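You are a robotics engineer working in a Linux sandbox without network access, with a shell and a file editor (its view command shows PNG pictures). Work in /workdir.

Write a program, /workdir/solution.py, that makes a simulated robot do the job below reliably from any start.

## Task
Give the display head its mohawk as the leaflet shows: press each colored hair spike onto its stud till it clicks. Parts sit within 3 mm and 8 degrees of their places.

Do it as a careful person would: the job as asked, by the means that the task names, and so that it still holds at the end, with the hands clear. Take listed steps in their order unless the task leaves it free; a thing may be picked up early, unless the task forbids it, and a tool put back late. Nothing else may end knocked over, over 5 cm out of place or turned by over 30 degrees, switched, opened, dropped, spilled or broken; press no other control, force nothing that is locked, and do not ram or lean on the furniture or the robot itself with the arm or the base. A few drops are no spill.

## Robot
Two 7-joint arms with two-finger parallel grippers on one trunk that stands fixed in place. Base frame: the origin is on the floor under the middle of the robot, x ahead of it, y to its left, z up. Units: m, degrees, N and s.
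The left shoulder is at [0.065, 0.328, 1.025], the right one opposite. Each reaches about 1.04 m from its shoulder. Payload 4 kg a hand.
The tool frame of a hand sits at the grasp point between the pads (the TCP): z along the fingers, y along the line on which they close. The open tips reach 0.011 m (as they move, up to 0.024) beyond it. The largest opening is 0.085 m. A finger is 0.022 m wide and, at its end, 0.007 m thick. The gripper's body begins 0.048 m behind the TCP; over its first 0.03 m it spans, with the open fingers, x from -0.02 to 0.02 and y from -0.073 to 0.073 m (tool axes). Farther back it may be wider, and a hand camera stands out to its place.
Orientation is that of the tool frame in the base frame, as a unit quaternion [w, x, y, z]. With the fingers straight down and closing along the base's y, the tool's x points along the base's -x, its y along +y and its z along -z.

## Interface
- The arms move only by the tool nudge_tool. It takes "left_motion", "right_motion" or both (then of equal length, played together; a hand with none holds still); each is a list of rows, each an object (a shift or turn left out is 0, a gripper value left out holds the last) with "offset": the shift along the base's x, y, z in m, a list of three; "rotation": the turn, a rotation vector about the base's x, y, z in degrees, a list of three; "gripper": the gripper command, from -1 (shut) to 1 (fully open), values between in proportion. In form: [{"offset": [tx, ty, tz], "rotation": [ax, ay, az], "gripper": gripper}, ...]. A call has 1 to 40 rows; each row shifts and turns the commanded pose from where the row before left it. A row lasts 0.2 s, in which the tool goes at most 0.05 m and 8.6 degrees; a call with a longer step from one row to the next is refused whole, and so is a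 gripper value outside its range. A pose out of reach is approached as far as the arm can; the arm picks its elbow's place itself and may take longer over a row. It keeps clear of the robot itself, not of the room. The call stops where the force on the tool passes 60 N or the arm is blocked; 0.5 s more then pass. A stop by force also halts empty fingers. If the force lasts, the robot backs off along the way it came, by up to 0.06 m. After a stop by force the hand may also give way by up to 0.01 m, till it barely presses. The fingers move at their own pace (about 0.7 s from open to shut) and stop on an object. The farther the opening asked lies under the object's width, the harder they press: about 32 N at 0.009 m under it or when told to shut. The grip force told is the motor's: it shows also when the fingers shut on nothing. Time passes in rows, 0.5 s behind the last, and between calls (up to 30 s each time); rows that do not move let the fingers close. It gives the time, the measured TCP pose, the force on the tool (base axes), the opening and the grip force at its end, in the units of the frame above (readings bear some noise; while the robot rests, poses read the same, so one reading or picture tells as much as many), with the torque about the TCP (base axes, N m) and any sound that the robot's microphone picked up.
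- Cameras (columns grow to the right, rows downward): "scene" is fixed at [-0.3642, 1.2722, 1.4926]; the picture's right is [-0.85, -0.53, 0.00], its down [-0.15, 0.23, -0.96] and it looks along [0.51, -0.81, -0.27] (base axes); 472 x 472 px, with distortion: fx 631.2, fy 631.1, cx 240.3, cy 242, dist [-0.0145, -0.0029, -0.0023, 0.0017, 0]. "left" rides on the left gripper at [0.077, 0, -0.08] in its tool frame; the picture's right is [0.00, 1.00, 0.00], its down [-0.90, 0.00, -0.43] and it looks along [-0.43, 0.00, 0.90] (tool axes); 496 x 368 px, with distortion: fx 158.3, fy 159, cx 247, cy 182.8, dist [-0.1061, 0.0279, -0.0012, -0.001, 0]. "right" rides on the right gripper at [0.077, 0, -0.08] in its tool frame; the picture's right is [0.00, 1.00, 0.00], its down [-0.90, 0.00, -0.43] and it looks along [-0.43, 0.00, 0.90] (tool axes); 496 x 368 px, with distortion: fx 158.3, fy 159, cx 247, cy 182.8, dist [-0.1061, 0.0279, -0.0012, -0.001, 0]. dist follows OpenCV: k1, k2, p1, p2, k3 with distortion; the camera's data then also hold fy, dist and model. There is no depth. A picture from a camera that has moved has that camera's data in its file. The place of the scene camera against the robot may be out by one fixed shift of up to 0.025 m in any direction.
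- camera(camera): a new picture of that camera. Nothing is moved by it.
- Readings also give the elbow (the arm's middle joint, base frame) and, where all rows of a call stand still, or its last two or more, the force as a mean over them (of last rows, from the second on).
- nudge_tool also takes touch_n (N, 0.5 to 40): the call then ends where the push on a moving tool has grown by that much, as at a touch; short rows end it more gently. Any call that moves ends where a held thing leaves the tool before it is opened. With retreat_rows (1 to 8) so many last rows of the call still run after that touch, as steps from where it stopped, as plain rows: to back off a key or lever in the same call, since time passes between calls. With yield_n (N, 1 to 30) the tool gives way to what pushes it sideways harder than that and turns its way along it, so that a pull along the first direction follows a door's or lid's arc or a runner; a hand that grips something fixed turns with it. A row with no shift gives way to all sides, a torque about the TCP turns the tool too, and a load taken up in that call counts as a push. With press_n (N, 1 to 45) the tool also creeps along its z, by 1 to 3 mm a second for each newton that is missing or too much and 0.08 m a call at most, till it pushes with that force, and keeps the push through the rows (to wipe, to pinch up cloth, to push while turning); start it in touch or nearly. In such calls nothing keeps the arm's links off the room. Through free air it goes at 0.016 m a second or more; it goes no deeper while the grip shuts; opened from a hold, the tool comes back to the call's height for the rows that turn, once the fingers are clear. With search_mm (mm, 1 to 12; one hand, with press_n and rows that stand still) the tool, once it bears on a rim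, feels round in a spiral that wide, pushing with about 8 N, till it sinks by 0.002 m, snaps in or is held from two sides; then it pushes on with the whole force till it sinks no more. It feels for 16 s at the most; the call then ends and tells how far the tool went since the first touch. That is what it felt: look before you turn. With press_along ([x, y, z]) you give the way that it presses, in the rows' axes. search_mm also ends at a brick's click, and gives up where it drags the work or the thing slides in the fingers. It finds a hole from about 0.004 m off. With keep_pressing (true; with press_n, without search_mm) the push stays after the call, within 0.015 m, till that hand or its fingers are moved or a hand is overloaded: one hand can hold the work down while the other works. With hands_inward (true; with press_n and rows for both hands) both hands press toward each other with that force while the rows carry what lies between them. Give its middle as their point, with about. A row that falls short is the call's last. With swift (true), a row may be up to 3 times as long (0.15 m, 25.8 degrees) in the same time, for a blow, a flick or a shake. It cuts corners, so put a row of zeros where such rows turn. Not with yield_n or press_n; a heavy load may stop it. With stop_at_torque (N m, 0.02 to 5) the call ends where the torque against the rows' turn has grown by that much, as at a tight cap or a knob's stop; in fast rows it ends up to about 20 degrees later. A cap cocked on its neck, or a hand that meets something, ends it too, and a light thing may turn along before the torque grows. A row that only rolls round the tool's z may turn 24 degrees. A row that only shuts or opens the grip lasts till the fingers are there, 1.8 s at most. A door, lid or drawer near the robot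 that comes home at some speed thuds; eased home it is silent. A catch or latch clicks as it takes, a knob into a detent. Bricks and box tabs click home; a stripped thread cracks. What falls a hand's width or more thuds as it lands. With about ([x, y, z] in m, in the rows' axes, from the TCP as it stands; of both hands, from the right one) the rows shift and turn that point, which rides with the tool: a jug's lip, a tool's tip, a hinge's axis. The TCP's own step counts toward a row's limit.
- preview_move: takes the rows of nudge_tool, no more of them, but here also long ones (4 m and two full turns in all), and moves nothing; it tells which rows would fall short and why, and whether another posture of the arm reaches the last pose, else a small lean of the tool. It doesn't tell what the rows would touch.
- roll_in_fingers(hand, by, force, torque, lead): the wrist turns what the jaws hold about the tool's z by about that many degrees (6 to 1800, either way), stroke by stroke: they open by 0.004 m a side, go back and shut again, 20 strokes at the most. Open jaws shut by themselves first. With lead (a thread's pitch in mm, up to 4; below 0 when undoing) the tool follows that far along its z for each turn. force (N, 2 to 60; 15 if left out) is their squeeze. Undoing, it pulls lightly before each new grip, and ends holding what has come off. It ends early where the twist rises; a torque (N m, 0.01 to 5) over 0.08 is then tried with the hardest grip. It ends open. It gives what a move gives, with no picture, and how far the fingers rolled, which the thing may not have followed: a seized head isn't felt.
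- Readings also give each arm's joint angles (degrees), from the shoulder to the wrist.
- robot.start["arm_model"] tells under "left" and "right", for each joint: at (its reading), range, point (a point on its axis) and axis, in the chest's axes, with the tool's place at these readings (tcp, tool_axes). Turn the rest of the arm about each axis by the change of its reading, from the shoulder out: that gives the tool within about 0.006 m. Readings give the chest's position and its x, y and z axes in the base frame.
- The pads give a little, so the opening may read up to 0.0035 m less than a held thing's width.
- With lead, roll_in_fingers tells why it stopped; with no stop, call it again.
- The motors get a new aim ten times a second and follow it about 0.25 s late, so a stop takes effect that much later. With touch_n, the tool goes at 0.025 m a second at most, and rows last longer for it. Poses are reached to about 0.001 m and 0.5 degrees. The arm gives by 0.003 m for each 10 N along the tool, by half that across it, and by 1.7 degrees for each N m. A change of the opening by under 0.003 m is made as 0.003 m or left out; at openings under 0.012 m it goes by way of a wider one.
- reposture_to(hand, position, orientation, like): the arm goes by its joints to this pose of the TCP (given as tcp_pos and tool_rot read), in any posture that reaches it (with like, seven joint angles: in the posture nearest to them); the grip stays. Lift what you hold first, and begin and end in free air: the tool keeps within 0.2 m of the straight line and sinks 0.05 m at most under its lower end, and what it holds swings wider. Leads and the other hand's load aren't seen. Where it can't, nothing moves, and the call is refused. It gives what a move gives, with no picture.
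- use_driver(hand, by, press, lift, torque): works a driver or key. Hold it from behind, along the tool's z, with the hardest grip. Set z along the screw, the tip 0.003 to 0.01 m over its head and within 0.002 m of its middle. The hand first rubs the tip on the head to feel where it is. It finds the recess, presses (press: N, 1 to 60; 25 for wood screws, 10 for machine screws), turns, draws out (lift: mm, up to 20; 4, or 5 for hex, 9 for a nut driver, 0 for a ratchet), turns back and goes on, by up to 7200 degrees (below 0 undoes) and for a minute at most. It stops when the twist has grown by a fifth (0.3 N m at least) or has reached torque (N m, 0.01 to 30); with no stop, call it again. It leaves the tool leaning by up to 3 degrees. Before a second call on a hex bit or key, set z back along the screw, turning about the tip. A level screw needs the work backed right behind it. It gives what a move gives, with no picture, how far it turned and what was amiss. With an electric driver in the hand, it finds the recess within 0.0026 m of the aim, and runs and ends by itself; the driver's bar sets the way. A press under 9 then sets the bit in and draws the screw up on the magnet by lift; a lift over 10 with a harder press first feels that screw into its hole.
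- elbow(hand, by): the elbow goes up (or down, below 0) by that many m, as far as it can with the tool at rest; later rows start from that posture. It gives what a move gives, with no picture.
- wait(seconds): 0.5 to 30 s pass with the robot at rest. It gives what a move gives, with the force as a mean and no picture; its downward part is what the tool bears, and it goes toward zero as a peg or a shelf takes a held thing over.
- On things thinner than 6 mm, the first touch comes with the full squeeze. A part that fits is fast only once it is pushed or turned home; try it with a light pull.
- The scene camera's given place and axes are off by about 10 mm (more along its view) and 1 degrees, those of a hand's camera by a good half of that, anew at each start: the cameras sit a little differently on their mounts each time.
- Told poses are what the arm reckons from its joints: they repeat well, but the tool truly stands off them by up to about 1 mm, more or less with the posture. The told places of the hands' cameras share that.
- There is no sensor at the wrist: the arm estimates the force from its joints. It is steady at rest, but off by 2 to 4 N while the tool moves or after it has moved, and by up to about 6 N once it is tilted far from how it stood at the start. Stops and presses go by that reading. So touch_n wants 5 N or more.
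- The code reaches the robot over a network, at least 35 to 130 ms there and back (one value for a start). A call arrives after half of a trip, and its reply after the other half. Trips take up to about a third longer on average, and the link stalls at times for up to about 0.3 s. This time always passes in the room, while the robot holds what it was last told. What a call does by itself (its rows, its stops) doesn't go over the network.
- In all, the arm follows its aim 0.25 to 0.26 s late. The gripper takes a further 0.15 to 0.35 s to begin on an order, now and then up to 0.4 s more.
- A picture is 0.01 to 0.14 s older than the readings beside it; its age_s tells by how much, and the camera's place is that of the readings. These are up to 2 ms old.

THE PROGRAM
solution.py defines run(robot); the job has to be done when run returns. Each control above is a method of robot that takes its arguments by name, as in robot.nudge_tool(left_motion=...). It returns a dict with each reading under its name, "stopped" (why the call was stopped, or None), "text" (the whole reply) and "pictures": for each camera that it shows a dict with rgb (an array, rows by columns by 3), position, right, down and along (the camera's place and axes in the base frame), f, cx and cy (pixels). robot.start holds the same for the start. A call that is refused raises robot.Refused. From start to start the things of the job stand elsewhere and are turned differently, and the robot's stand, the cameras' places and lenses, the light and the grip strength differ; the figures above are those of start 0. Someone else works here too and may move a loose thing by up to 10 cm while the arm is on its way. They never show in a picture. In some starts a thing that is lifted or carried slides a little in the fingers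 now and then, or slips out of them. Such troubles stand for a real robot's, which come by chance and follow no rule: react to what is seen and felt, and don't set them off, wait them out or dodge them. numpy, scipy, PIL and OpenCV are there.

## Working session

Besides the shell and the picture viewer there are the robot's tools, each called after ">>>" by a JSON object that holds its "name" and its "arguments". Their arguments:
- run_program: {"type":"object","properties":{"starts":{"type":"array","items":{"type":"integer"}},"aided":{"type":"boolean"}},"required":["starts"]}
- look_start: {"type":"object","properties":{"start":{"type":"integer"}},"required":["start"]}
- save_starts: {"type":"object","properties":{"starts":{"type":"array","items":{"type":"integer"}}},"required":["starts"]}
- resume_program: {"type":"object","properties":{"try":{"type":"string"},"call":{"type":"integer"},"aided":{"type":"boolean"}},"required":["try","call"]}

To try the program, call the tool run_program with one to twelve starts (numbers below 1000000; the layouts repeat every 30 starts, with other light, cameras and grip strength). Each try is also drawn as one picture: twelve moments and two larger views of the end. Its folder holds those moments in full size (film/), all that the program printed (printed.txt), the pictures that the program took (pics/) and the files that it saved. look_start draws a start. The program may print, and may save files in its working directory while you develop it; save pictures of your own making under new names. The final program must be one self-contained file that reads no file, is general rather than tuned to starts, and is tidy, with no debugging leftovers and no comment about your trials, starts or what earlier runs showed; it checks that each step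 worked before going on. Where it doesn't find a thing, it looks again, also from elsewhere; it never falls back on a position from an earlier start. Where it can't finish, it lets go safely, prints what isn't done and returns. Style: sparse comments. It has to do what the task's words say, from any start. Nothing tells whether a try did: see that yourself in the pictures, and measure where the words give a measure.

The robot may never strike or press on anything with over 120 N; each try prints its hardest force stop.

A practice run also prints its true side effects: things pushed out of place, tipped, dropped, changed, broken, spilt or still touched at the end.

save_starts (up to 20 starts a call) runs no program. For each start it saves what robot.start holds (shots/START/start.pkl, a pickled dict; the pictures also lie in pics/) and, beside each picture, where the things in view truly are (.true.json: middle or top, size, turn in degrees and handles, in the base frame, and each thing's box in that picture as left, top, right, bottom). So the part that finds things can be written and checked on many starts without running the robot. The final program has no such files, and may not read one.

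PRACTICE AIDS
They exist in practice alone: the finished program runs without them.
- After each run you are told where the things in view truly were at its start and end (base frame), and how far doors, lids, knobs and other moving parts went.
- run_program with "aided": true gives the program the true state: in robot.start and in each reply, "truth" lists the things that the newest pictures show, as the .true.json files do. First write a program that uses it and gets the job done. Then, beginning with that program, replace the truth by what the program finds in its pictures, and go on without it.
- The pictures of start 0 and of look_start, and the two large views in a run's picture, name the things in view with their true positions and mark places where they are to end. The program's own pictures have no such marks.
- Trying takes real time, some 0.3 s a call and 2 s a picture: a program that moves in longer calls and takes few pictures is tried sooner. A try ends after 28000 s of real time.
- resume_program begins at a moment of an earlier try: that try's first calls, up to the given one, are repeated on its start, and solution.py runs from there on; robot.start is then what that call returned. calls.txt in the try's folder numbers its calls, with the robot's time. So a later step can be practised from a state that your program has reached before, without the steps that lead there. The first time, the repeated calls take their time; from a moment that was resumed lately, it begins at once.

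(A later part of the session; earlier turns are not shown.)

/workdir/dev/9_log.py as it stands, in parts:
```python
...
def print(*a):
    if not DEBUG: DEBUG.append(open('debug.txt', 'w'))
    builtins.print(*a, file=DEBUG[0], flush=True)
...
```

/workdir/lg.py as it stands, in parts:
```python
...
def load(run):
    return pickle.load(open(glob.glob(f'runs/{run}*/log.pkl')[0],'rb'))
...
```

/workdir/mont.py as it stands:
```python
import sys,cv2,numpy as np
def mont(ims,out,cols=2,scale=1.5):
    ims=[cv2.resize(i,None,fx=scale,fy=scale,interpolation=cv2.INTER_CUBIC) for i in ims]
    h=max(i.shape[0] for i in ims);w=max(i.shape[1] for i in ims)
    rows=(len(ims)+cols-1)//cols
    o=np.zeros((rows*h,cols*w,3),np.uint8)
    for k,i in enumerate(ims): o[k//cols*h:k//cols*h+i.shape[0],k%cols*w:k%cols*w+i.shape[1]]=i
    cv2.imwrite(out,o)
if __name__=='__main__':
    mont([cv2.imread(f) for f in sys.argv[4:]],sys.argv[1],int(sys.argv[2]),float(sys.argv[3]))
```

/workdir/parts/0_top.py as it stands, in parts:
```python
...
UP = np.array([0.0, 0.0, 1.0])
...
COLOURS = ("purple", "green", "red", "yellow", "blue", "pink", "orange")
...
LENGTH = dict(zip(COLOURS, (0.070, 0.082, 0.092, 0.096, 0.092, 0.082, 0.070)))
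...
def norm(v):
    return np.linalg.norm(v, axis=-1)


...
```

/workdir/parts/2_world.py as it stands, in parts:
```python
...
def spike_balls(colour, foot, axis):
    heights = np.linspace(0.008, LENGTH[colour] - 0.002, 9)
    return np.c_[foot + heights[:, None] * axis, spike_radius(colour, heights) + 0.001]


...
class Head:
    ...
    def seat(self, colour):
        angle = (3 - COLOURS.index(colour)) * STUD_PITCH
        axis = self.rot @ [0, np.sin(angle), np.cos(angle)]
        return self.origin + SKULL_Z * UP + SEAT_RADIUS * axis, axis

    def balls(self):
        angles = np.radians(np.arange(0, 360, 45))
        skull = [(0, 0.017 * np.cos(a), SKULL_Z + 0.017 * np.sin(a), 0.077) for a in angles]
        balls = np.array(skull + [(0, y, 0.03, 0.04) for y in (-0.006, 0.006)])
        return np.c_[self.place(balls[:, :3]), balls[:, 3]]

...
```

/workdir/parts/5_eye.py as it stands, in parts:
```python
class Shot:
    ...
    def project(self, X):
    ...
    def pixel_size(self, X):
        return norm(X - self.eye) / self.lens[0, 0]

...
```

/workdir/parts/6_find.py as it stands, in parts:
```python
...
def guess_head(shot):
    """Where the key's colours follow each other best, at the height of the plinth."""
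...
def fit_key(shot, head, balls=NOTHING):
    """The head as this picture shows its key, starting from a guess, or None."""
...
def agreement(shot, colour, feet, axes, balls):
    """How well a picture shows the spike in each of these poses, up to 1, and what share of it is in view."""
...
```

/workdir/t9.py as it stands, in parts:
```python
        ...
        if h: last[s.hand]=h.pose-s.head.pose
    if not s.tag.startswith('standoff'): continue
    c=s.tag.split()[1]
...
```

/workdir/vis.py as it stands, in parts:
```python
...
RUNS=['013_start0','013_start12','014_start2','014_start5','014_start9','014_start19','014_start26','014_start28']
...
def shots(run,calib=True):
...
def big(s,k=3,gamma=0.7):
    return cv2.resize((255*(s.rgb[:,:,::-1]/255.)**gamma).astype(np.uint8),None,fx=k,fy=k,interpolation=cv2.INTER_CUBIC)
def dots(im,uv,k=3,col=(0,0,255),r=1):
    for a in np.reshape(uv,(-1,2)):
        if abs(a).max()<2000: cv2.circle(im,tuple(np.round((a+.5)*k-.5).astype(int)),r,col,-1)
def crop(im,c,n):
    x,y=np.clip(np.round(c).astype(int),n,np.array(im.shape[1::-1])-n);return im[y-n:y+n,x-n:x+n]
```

View /workdir/tmp/a.png

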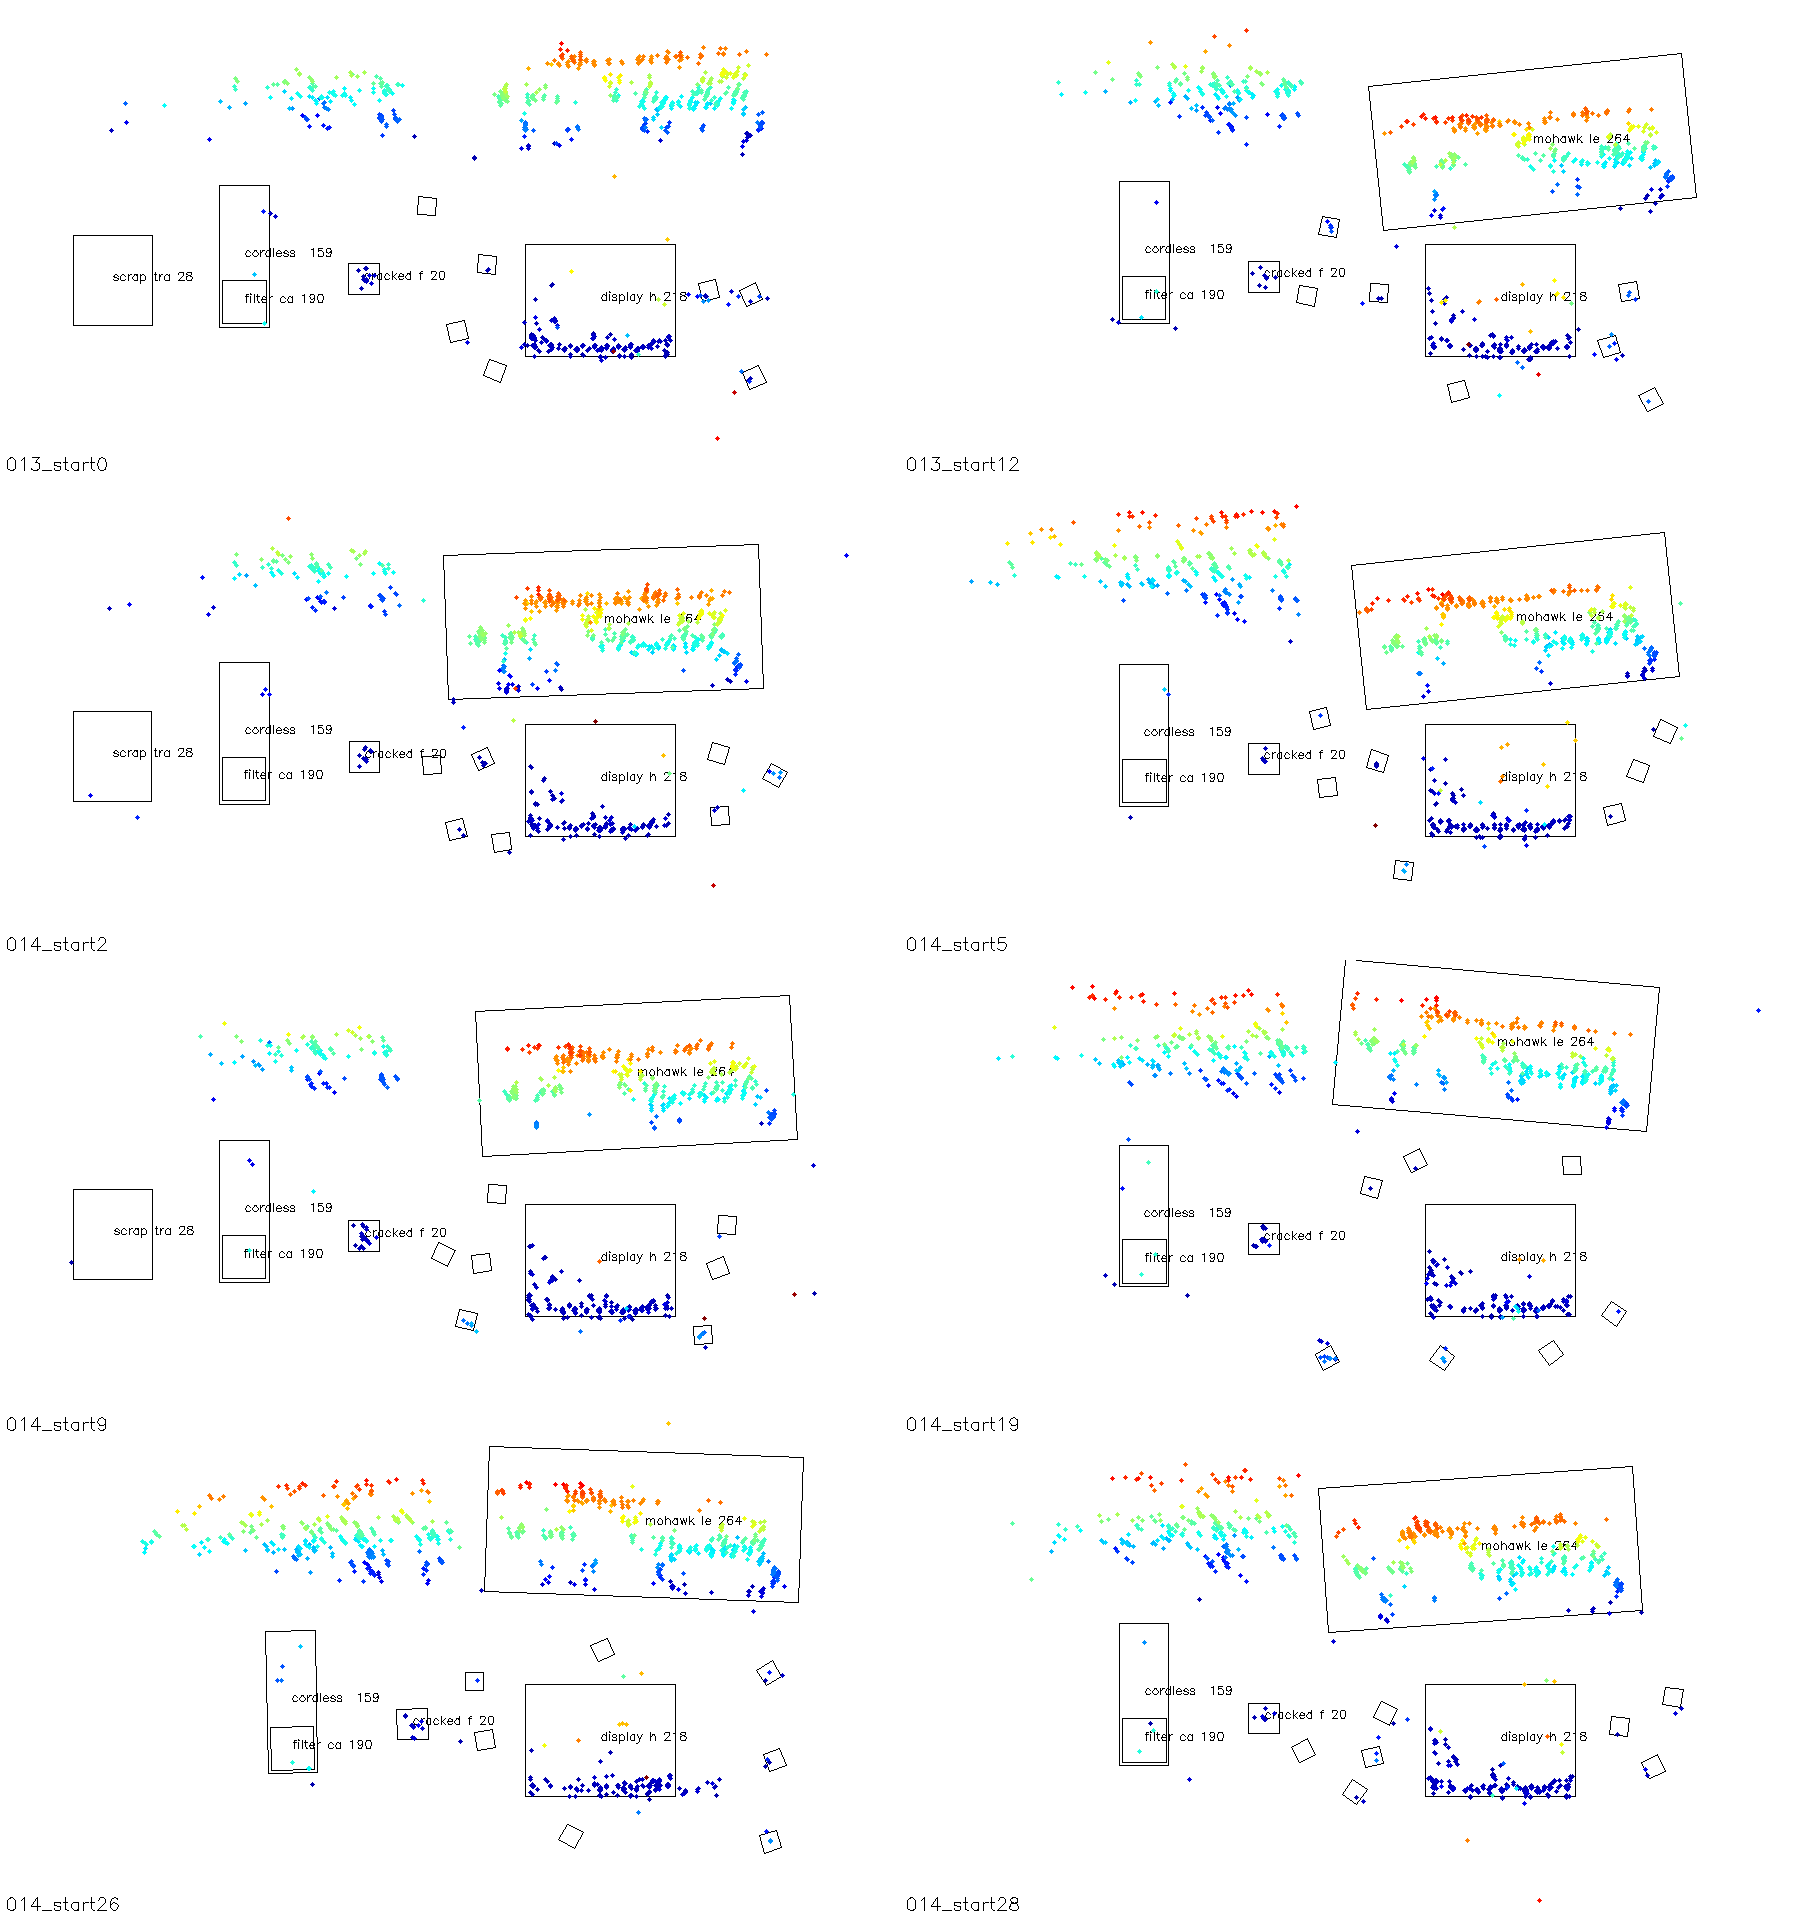

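```bash
cd /workdir && python - <<'EOF'
import re,glob
for f in sorted(glob.glob('runs/01[34]*/printed.txt')):
    t=open(f).read();out=[]
    for m in re.finditer(r'((?:      (?:down|press|search).*\n|       .*\n)+)   RESULT (\w+) (\w+)',t):
        F=re.findall(r'pos \[(.*?)\] F \[(.*?)\]',m[1]);out.append('%s %s'%(m[2][:3],'>'.join('%.0f'%float(x[1].split()[2]) for x in F[-2:]))+('' if m[3]=='True' else '!'))
    print(f[5:16],' | '.join(out));print('     ',re.findall(r'HEAD MOVED (.*)',t))
EOF
grep -n -B9 "RESULT \(purple\|orange\)" runs/014_start5/printed.txt | cut -c1-110
```

```text
013_start0/ red 25>29 | pur 18>22 | gre 20>25 | ora 17>20 | pin 9>12 | blu 9>13 | yel 21>24
      []
013_start12 pur 16>19 | red 21>24 | gre 12>16 | yel 28>31 | ora 23>26 | blu 24>29 | pin 14>20
      ['[-1.  0.  0.  0.] pressed purple', '[ -1.    1.    0.  -17.5] pressed orange']
014_start19 pur 12>16 | gre 17>20 | red 24>28
      []
014_start2/ red 19>22
      []
014_start26 pur 12>14 | gre 17>20 | red 16>19 | ora 20>22 | blu 17>21 | pin 21>28
      ['[ 17.   62.    0.  -17.5] survey', '[0. 1. 0. 0.] out orange']
014_start28 gre 39>44! | red 23>28 | pur 19>25 | yel 27>28 | blu 4 | ora 20>22 | pin 20>24
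      ['[1. 0. 0. 0.] out green', '[-1.  0.  0.  0.] out purple']
014_start5/ red 22>24 | pur 16>19 | gre 24>26 | yel 19>23 | ora 20>24 | pin 15>20 | blu 14>20
      ['[1. 1. 0. 0.] out green']
014_start9/ red 19>21 | pur 20>22 | gre 15>20 | blu 15>19 | ora 17>20 | pin 15>8
      ['[-1.  0.  0.  0.] out purple', '[-1.  0.  0.  0.] out orange']
22-   shut 22.5 35.8 [ 0.2 -0.3  0.1] [-0.4  1.9 -0.4]
23-   in hand [ 0.8  0.4 -0. ] tilt 0 0.2 0.0225
24-   in hand [0.3 0.2 0.1] tilt 51 51.1 0.0225
25-      above pos [-1.  -0.1 14.6] F [-0.1  1.6 -0.4] rot [-0.3 -0.2 -0.2] 22.5
26-      down pos [-1.2 -0.1  1.3] F [1.  2.7 8.3] rot [ 0.3 -0.5 -0.2] 22.5
27-      press pos [-1.5 -0.3  1. ] F [ 1.1  1.6 12.3] rot [ 0.6 -0.9 -0.3] 22.5
28-      press pos [-1.6 -0.2  0.8] F [ 2.3  2.  15.6] rot [ 0.9 -1.1 -0.3] 22.5
29-       238.5 nudge_tool ['heard: snap']
30-      press pos [-1.4  0.1 -0.3] F [ 2.7  2.2 18.7] rot [ 1.1 -1.5 -0.3] 22.5
31:   RESULT purple True 19
--
71-   shut 22.700000000000003 35.8 [ 0.6  0.  -0.1] [-1.5  1.2 -0.2]
72-   in hand [ 0.9 -0.4  0.2] tilt 0 0.2 0.0227
73-   in hand [-1.   0.   0.5] tilt 51 50.9 0.0227
74-      above pos [ 0.1  0.4 15. ] F [-1.2  2.4 -1. ] rot [ 0.1 -0.1 -0.1] 22.7
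75-      down pos [-0.2 -0.5  1.9] F [-3.6  0.9  8.4] rot [-0.3  0.1 -0.3] 22.7
76-      press pos [-0.2 -0.5  1.7] F [-6.6  1.6 15.5] rot [-0.3 -0.1 -0.3] 22.7
77-      press pos [-0.2 -0.3  1.6] F [-7.9  1.8 20.2] rot [-0.6 -0.1 -0.4] 22.7
78-       416.3 nudge_tool ['heard: snap']
79-      press pos [-0.2 -0.5  0.4] F [-10.1   1.8  24.5] rot [-0.7 -0.3 -0.4] 22.7
80:   RESULT orange True 25
```

```bash
cd /workdir && cp -r parts parts_v1 && cat simplan.py && python - <<'EOF'
from vis import *
st=pickle.load(open('shots/0/start.pkl','rb'))
print(np.array(st['arm_model']['left']['range']), st['pictures'].keys())
S,M=shots('014_start2')
for s in S[-8:]: print(s.tag,s.hand,s.state['time'],s.state[s.hand+'_grip_width'],s.fresh.get('purple hair spike'))
print(S[-1].head.pose)
EOF
tail -12 runs/014_start2/calls.txt | cut -c1-200; tail -8 runs/014_start2/printed.txt | cut -c1-200
```

```text
import sys,pickle,json,glob,time
exec(''.join(open(f).read() for f in sorted(glob.glob('parts/[0-3]_*.py'))))
np.set_printoptions(precision=2,suppress=True,linewidth=200)
def scene(s):
    T={}
    for k in (s,s+30,s+60):
        for f in glob.glob(f'shots/{k}/pics/*.true.json'):
            for t in json.load(open(f))['things']: T[t['name']]=t
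    st=pickle.load(open(f'shots/{s}/start.pkl','rb'))
    w=World();h=T['display head'];w.head=Head([*h['centre'][:2],0.74,np.radians(h['yaw']+90)])
    for c in COLOURS:
        w.loose[c]=(np.r_[T[c+' hair spike']['centre'][:2],0.74],UP) if c+' hair spike' in T else (w.head.place([0.05,-0.2,0]),UP)
    L=w.head.local(Clutter.cells())
    H=np.clip((L[...,0]-0.17)*1.4,0,0.27)*(L[...,0]<0.4)
    H=np.maximum(H,0.2*((L[...,1]>0.40)&(L[...,1]<0.56)&(abs(L[...,0])<0.16)))
    w.clutter=Clutter(H)
    return st,w
if __name__=='__main__':
  for s in map(int,sys.argv[1:]):
    st,w=scene(s);P=Planner(st,w);now=dict(P.parked);print('start',s,w.head.pose,{h:np.degrees(q).round() for h,q in now.items()})
    for step in STEPS:
        while todo:=[c for c in step if c not in w.placed]:
            t0=time.time();c,pick,seat=P.next_move(todo,now);t1=time.time()
            if pick is None: print('  ',c,'NO DIRECT WAY');w.placed.add(c);del w.loose[c];continue
            h=pick.hand;o=P.parked[OTHER[h]]
            r1=P.route(h,P.parked[h],pick.q,hand_balls(PICK_OPENING),o)
            del w.loose[c]
            r2=P.route(h,pick.q,seat.q,np.r_[hand_balls(0.023),spike_balls(c,*held_pose(pick.grasp))],o)
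            az=lambda b:round(np.degrees(np.arctan2(*(-b@w.head.rot)[1::-1])))
            ax=w.head.seat(c)[1];az2=round(np.degrees(np.arctan2(seat.back@np.cross(ax,-w.head.rot[:,0]),-seat.back@w.head.rot[:,0])))
            print('  ',c,h,pick.grasp*[1,1000,1000],az(pick.back),az2,np.degrees(pick.q).round(),np.degrees(seat.q).round(),r1 is not None and len(r1),r2 is not None and len(r2),round(t1-t0,1),round(time.time()-t1,1))
            w.placed.add(c)
[[-175.  175.]
 [-126.  126.]
 [-175.  175.]
 [   2.  145.]
 [-175.  175.]
 [-117.  117.]
 [-175.  175.]] dict_keys(['scene', 'right', 'left'])
inspect right 210.4 0.0275 {'name': 'purple hair spike', 'centre': [0.731, -0.024, 0.775], 'size': [0.024, 0.024, 0.07], 'yaw': -95.0, 'tilt': 0, 'foot_top_z': [0.74, 0.81]}
hover purple right 222.2 0.0435 {'name': 'purple hair spike', 'centre': [0.731, -0.024, 0.775], 'size': [0.024, 0.024, 0.07], 'yaw': -95.0, 'tilt': 0, 'foot_top_z': [0.74, 0.81]}
mid purple right 223.8 0.0435 {'name': 'purple hair spike', 'centre': [0.731, -0.024, 0.775], 'size': [0.024, 0.024, 0.07], 'yaw': -95.0, 'tilt': 0, 'foot_top_z': [0.74, 0.81]}
around purple right 225.2 0.0435 {'name': 'purple hair spike', 'centre': [0.731, -0.024, 0.775], 'size': [0.024, 0.024, 0.07], 'yaw': -95.0, 'tilt': 0, 'foot_top_z': [0.74, 0.81]}
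shut purple right 226.5 0.0221 {'name': 'purple hair spike', 'centre': [0.731, -0.024, 0.775], 'size': [0.024, 0.024, 0.07], 'yaw': -95.0, 'tilt': 0, 'foot_top_z': [0.74, 0.81]}
lifted purple right 228.3 0.0207 {'name': 'purple hair spike', 'centre': [0.739, -0.015, 0.803], 'size': [0.024, 0.024, 0.07], 'yaw': -100.0, 'tilt': 18, 'foot_top_z': [0.764, 0.841]}
lost right 229.1 0.0 {'name': 'purple hair spike', 'centre': [0.762, 0.033, 0.75], 'size': [0.024, 0.024, 0.07], 'yaw': 125.0, 'tilt': 94, 'foot_top_z': [0.733, 0.768]}
lost left 229.1 0.0853 {'name': 'purple hair spike', 'centre': [0.762, 0.033, 0.75], 'size': [0.024, 0.024, 0.07], 'yaw': 125.0, 'tilt': 94, 'foot_top_z': [0.733, 0.768]}
[0.66 0.12 0.74 0.24]
117 222.2 s camera
118 223.8 s nudge_tool
119 223.9 s camera
120 225.2 s nudge_tool
121 225.3 s camera
122 226.5 s nudge_tool
123 226.5 s camera
124 228.3 s nudge_tool
125 228.3 s camera
126 229.1 s reposture_to
127 229.1 s camera
128 229.2 s camera
   seated [-0.   0.3 -0.6] 17
   order ('purple', 'green') [3.69, 2.13]
199.3 purple right [55. 38. 12.] [-0.2 -1.   0. ] [-0.9 -0.3  0.4] [ 64.4  51.6  -0.   55.2  49.9  60.6 -19.5]
   shut 22.1 35.0 [-0.1 -0.1  0.1] [ 0.7 -2.4  0.7]
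   in hand [-64.    9.5  54.3] tilt 18 0.3 0.0207
       229.1 reposture_to ['stopped (right hand): the held thing left the tool; the commanded pose is now the measured one']
   POSTURE OFF [-25.  20.  -8.   1. -35.   2.  50.] [ 28.  50.   4.  38. -18.  78.  55.]
SETBACK the spike slipped out
```

```bash
cd /workdir && cat > t13.py <<'EOF'
from vis import *
import collections
bad=[];sc=[];keys=collections.Counter();held=[]
for run in RUNS:
  S,M=shots(run)
  for i,s in enumerate(S):
    if not s.head: continue
    tag=s.tag.split();poses={}
    for c in COLOURS:
        t=s.truth.get(c+' hair spike')
        if not t: continue
        if norm(t['centre']-s.head.seat(c)[0]-s.head.seat(c)[1]*LENGTH[c]/2)<0.006: poses[c]=s.head.seat(c)
        elif t['foot_top_z'][0]<0.742 and t['tilt']==0: poses[c]=np.r_[t['centre'][:2],.74],UP
    inhand=[]
    if tag[0] in('lifted','standoff'):
        poses.pop(tag[1],None)
        p,R=s.tool;inhand=[np.array([[*(p+0.012*R[:,2]),0.03]])]
    for c in poses:
        B=np.concatenate([s.head.balls()*[1,1,1,1]]+inhand+[spike_balls(o,*poses[o]) for o in poses if o!=c])
        a,v=agreement(s,c,poses[c][0][None],poses[c][1][None],B)
        if v[0]>=0.75:
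            sc.append(a[0])
            if a[0]<0.35: bad.append((s,c,poses[c],a[0],run,i))
    B=np.concatenate([NOTHING]+inhand+[spike_balls(o,*poses[o]) for o in poses])
    for name,g in(('track',s.head),('guess',guess_head(s))):
        h=fit_key(s,g,B);e=h and norm(h.seat('purple')[0]-s.head.seat('purple')[0])*1000
        keys[name,tag[0],'none' if h is None else 'ok' if e<3.5 else 'off']+=1
        if h and e>3.5: print(run,i,s.tag,name,round(e,1),h.info,round(s.pixel_size(h.origin)*1000,1))
print(len(sc),np.percentile(sc,[0.5,1,2,5,20,50]));print(sorted(keys.items()))
ims=[]
for s,c,p,a,run,i in bad[:24]:
    im=big(s,3);uv=s.project(p[0]+np.linspace(0,LENGTH[c],5)[:,None]*p[1]);dots(im,uv,3,(255,255,255),2);im=crop(im,uv[2]*3,150).copy();cv2.putText(im,f'{run[9:]} {s.tag} {c} {a:.2f}',(2,15),0,.5,(0,255,255));ims.append(im)
print(len(bad));mont(ims,'tmp/a.png',6,1)
EOF
python t13.py
```

```text
014_start2 20 around red track 3.9 (np.int64(7), np.int64(7), np.float64(0.1965402057198178)) 1.7
014_start2 21 shut red track 3.9 (np.int64(7), np.int64(7), np.float64(0.19483212757897658)) 1.7
014_start9 21 around red track 3.6 (np.int64(5), np.int64(5), np.float64(0.18282057476327548)) 1.4
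014_start9 21 around red guess 3.5 (np.int64(5), np.int64(5), np.float64(0.1825237646877292)) 1.4
014_start9 22 shut red track 3.6 (np.int64(5), np.int64(5), np.float64(0.18499044408216125)) 1.4
014_start9 22 shut red guess 3.5 (np.int64(5), np.int64(5), np.float64(0.18366438547780947)) 1.4
014_start9 26 inspect track 4.2 (np.int64(7), np.int64(7), np.float64(0.09625846246830994)) 2.6
014_start9 26 inspect guess 4.2 (np.int64(7), np.int64(7), np.float64(0.09618455431014183)) 2.6
014_start28 28 around red track 3.5 (np.int64(5), np.int64(5), np.float64(0.23482583525135828)) 1.9
014_start28 28 around red guess 4.3 (np.int64(5), np.int64(5), np.float64(0.23051810980927995)) 1.9
014_start28 29 shut red track 3.5 (np.int64(5), np.int64(5), np.float64(0.23430503901229868)) 1.9
014_start28 29 shut red guess 4.3 (np.int64(5), np.int64(5), np.float64(0.23088851638705898)) 1.9
014_start28 42 hover yellow track 4.2 (np.int64(6), np.int64(6), np.float64(0.07198245399642052)) 2.1
014_start28 42 hover yellow guess 4.2 (np.int64(6), np.int64(6), np.float64(0.07208934304194228)) 2.1
014_start28 43 mid yellow track 5.0 (np.int64(7), np.int64(7), np.float64(0.09739181118576697)) 1.8
014_start28 43 mid yellow guess 4.8 (np.int64(7), np.int64(7), np.float64(0.09658238284308754)) 1.8
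014_start28 44 around yellow track 5.9 (np.int64(6), np.int64(6), np.float64(0.11767930212289385)) 1.7
014_start28 45 shut yellow track 5.8 (np.int64(6), np.int64(6), np.float64(0.11550141476650479)) 1.7
014_start28 45 shut yellow guess 5.5 (np.int64(6), np.int64(6), np.float64(0.12115616764952829)) 1.7
014_start28 46 lifted yellow track 3.8 (np.int64(6), np.int64(6), np.float64(0.0722636491559345)) 2.1
014_start28 46 lifted yellow guess 3.9 (np.int64(6), np.int64(6), np.float64(0.0722118348682094)) 2.1
014_start28 52 around blue track 4.8 (np.int64(6), np.int64(6), np.float64(0.08045642840887651)) 1.5
014_start28 52 around blue guess 4.9 (np.int64(6), np.int64(6), np.float64(0.0859686952899603)) 1.5
014_start28 53 shut blue track 4.8 (np.int64(6), np.int64(6), np.float64(0.09564339887394599)) 1.5
014_start28 53 shut blue guess 4.8 (np.int64(5), np.int64(5), np.float64(0.09406951781186208)) 1.5
2019 [0.71 0.75 0.83 0.91 0.99 1.  ]
[(('guess', 'above', 'none'), 14), (('guess', 'around', 'none'), 27), (('guess', 'around', 'off'), 3), (('guess', 'around', 'ok'), 17), (('guess', 'final', 'ok'), 4), (('guess', 'first', 'ok'), 32), (('guess', 'hover', 'none'), 39), (('guess', 'hover', 'off'), 1), (('guess', 'hover', 'ok'), 7), (('guess', 'inspect', 'off'), 1), (('guess', 'inspect', 'ok'), 46), (('guess', 'lifted', 'none'), 39), (('guess', 'lifted', 'off'), 1), (('guess', 'lifted', 'ok'), 7), (('guess', 'lost', 'none'), 4), (('guess', 'lost', 'ok'), 2), (('guess', 'mid', 'none'), 34), (('guess', 'mid', 'off'), 1), (('guess', 'mid', 'ok'), 12), (('guess', 'out', 'none'), 44), (('guess', 'pressed', 'none'), 14), (('guess', 'shut', 'none'), 27), (('guess', 'shut', 'off'), 4), (('guess', 'shut', 'ok'), 16), (('guess', 'standoff', 'none'), 44), (('guess', 'start', 'ok'), 16), (('guess',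 'survey', 'none'), 10), (('guess', 'survey', 'ok'), 80), (('track', 'above', 'none'), 14), (('track', 'around', 'none'), 23), (('track', 'around', 'off'), 5), (('track', 'around', 'ok'), 19), (('track', 'final', 'ok'), 4), (('track', 'first', 'ok'), 32), (('track', 'hover', 'none'), 39), (('track', 'hover', 'off'), 1), (('track', 'hover', 'ok'), 7), (('track', 'inspect', 'off'), 1), (('track', 'inspect', 'ok'), 46), (('track', 'lifted', 'none'), 39), (('track', 'lifted', 'off'), 1), (('track', 'lifted', 'ok'), 7), (('track', 'lost', 'none'), 4), (('track', 'lost', 'ok'), 2), (('track', 'mid', 'none'), 34), (('track', 'mid', 'off'), 1), (('track', 'mid', 'ok'), 12), (('track', 'out', 'none'), 44), (('track', 'pressed', 'none'), 14), (('track', 'shut', 'none'), 23), (('track', 'shut', 'off'), 5), (('track', 'shut', 'ok'), 19), (('track', 'standoff', 'none'), 44), (('track', 'start', 'ok'), 16), (('track', 'survey', 'none'), 10), (('track', 'survey', 'ok'), 80)]
1
```

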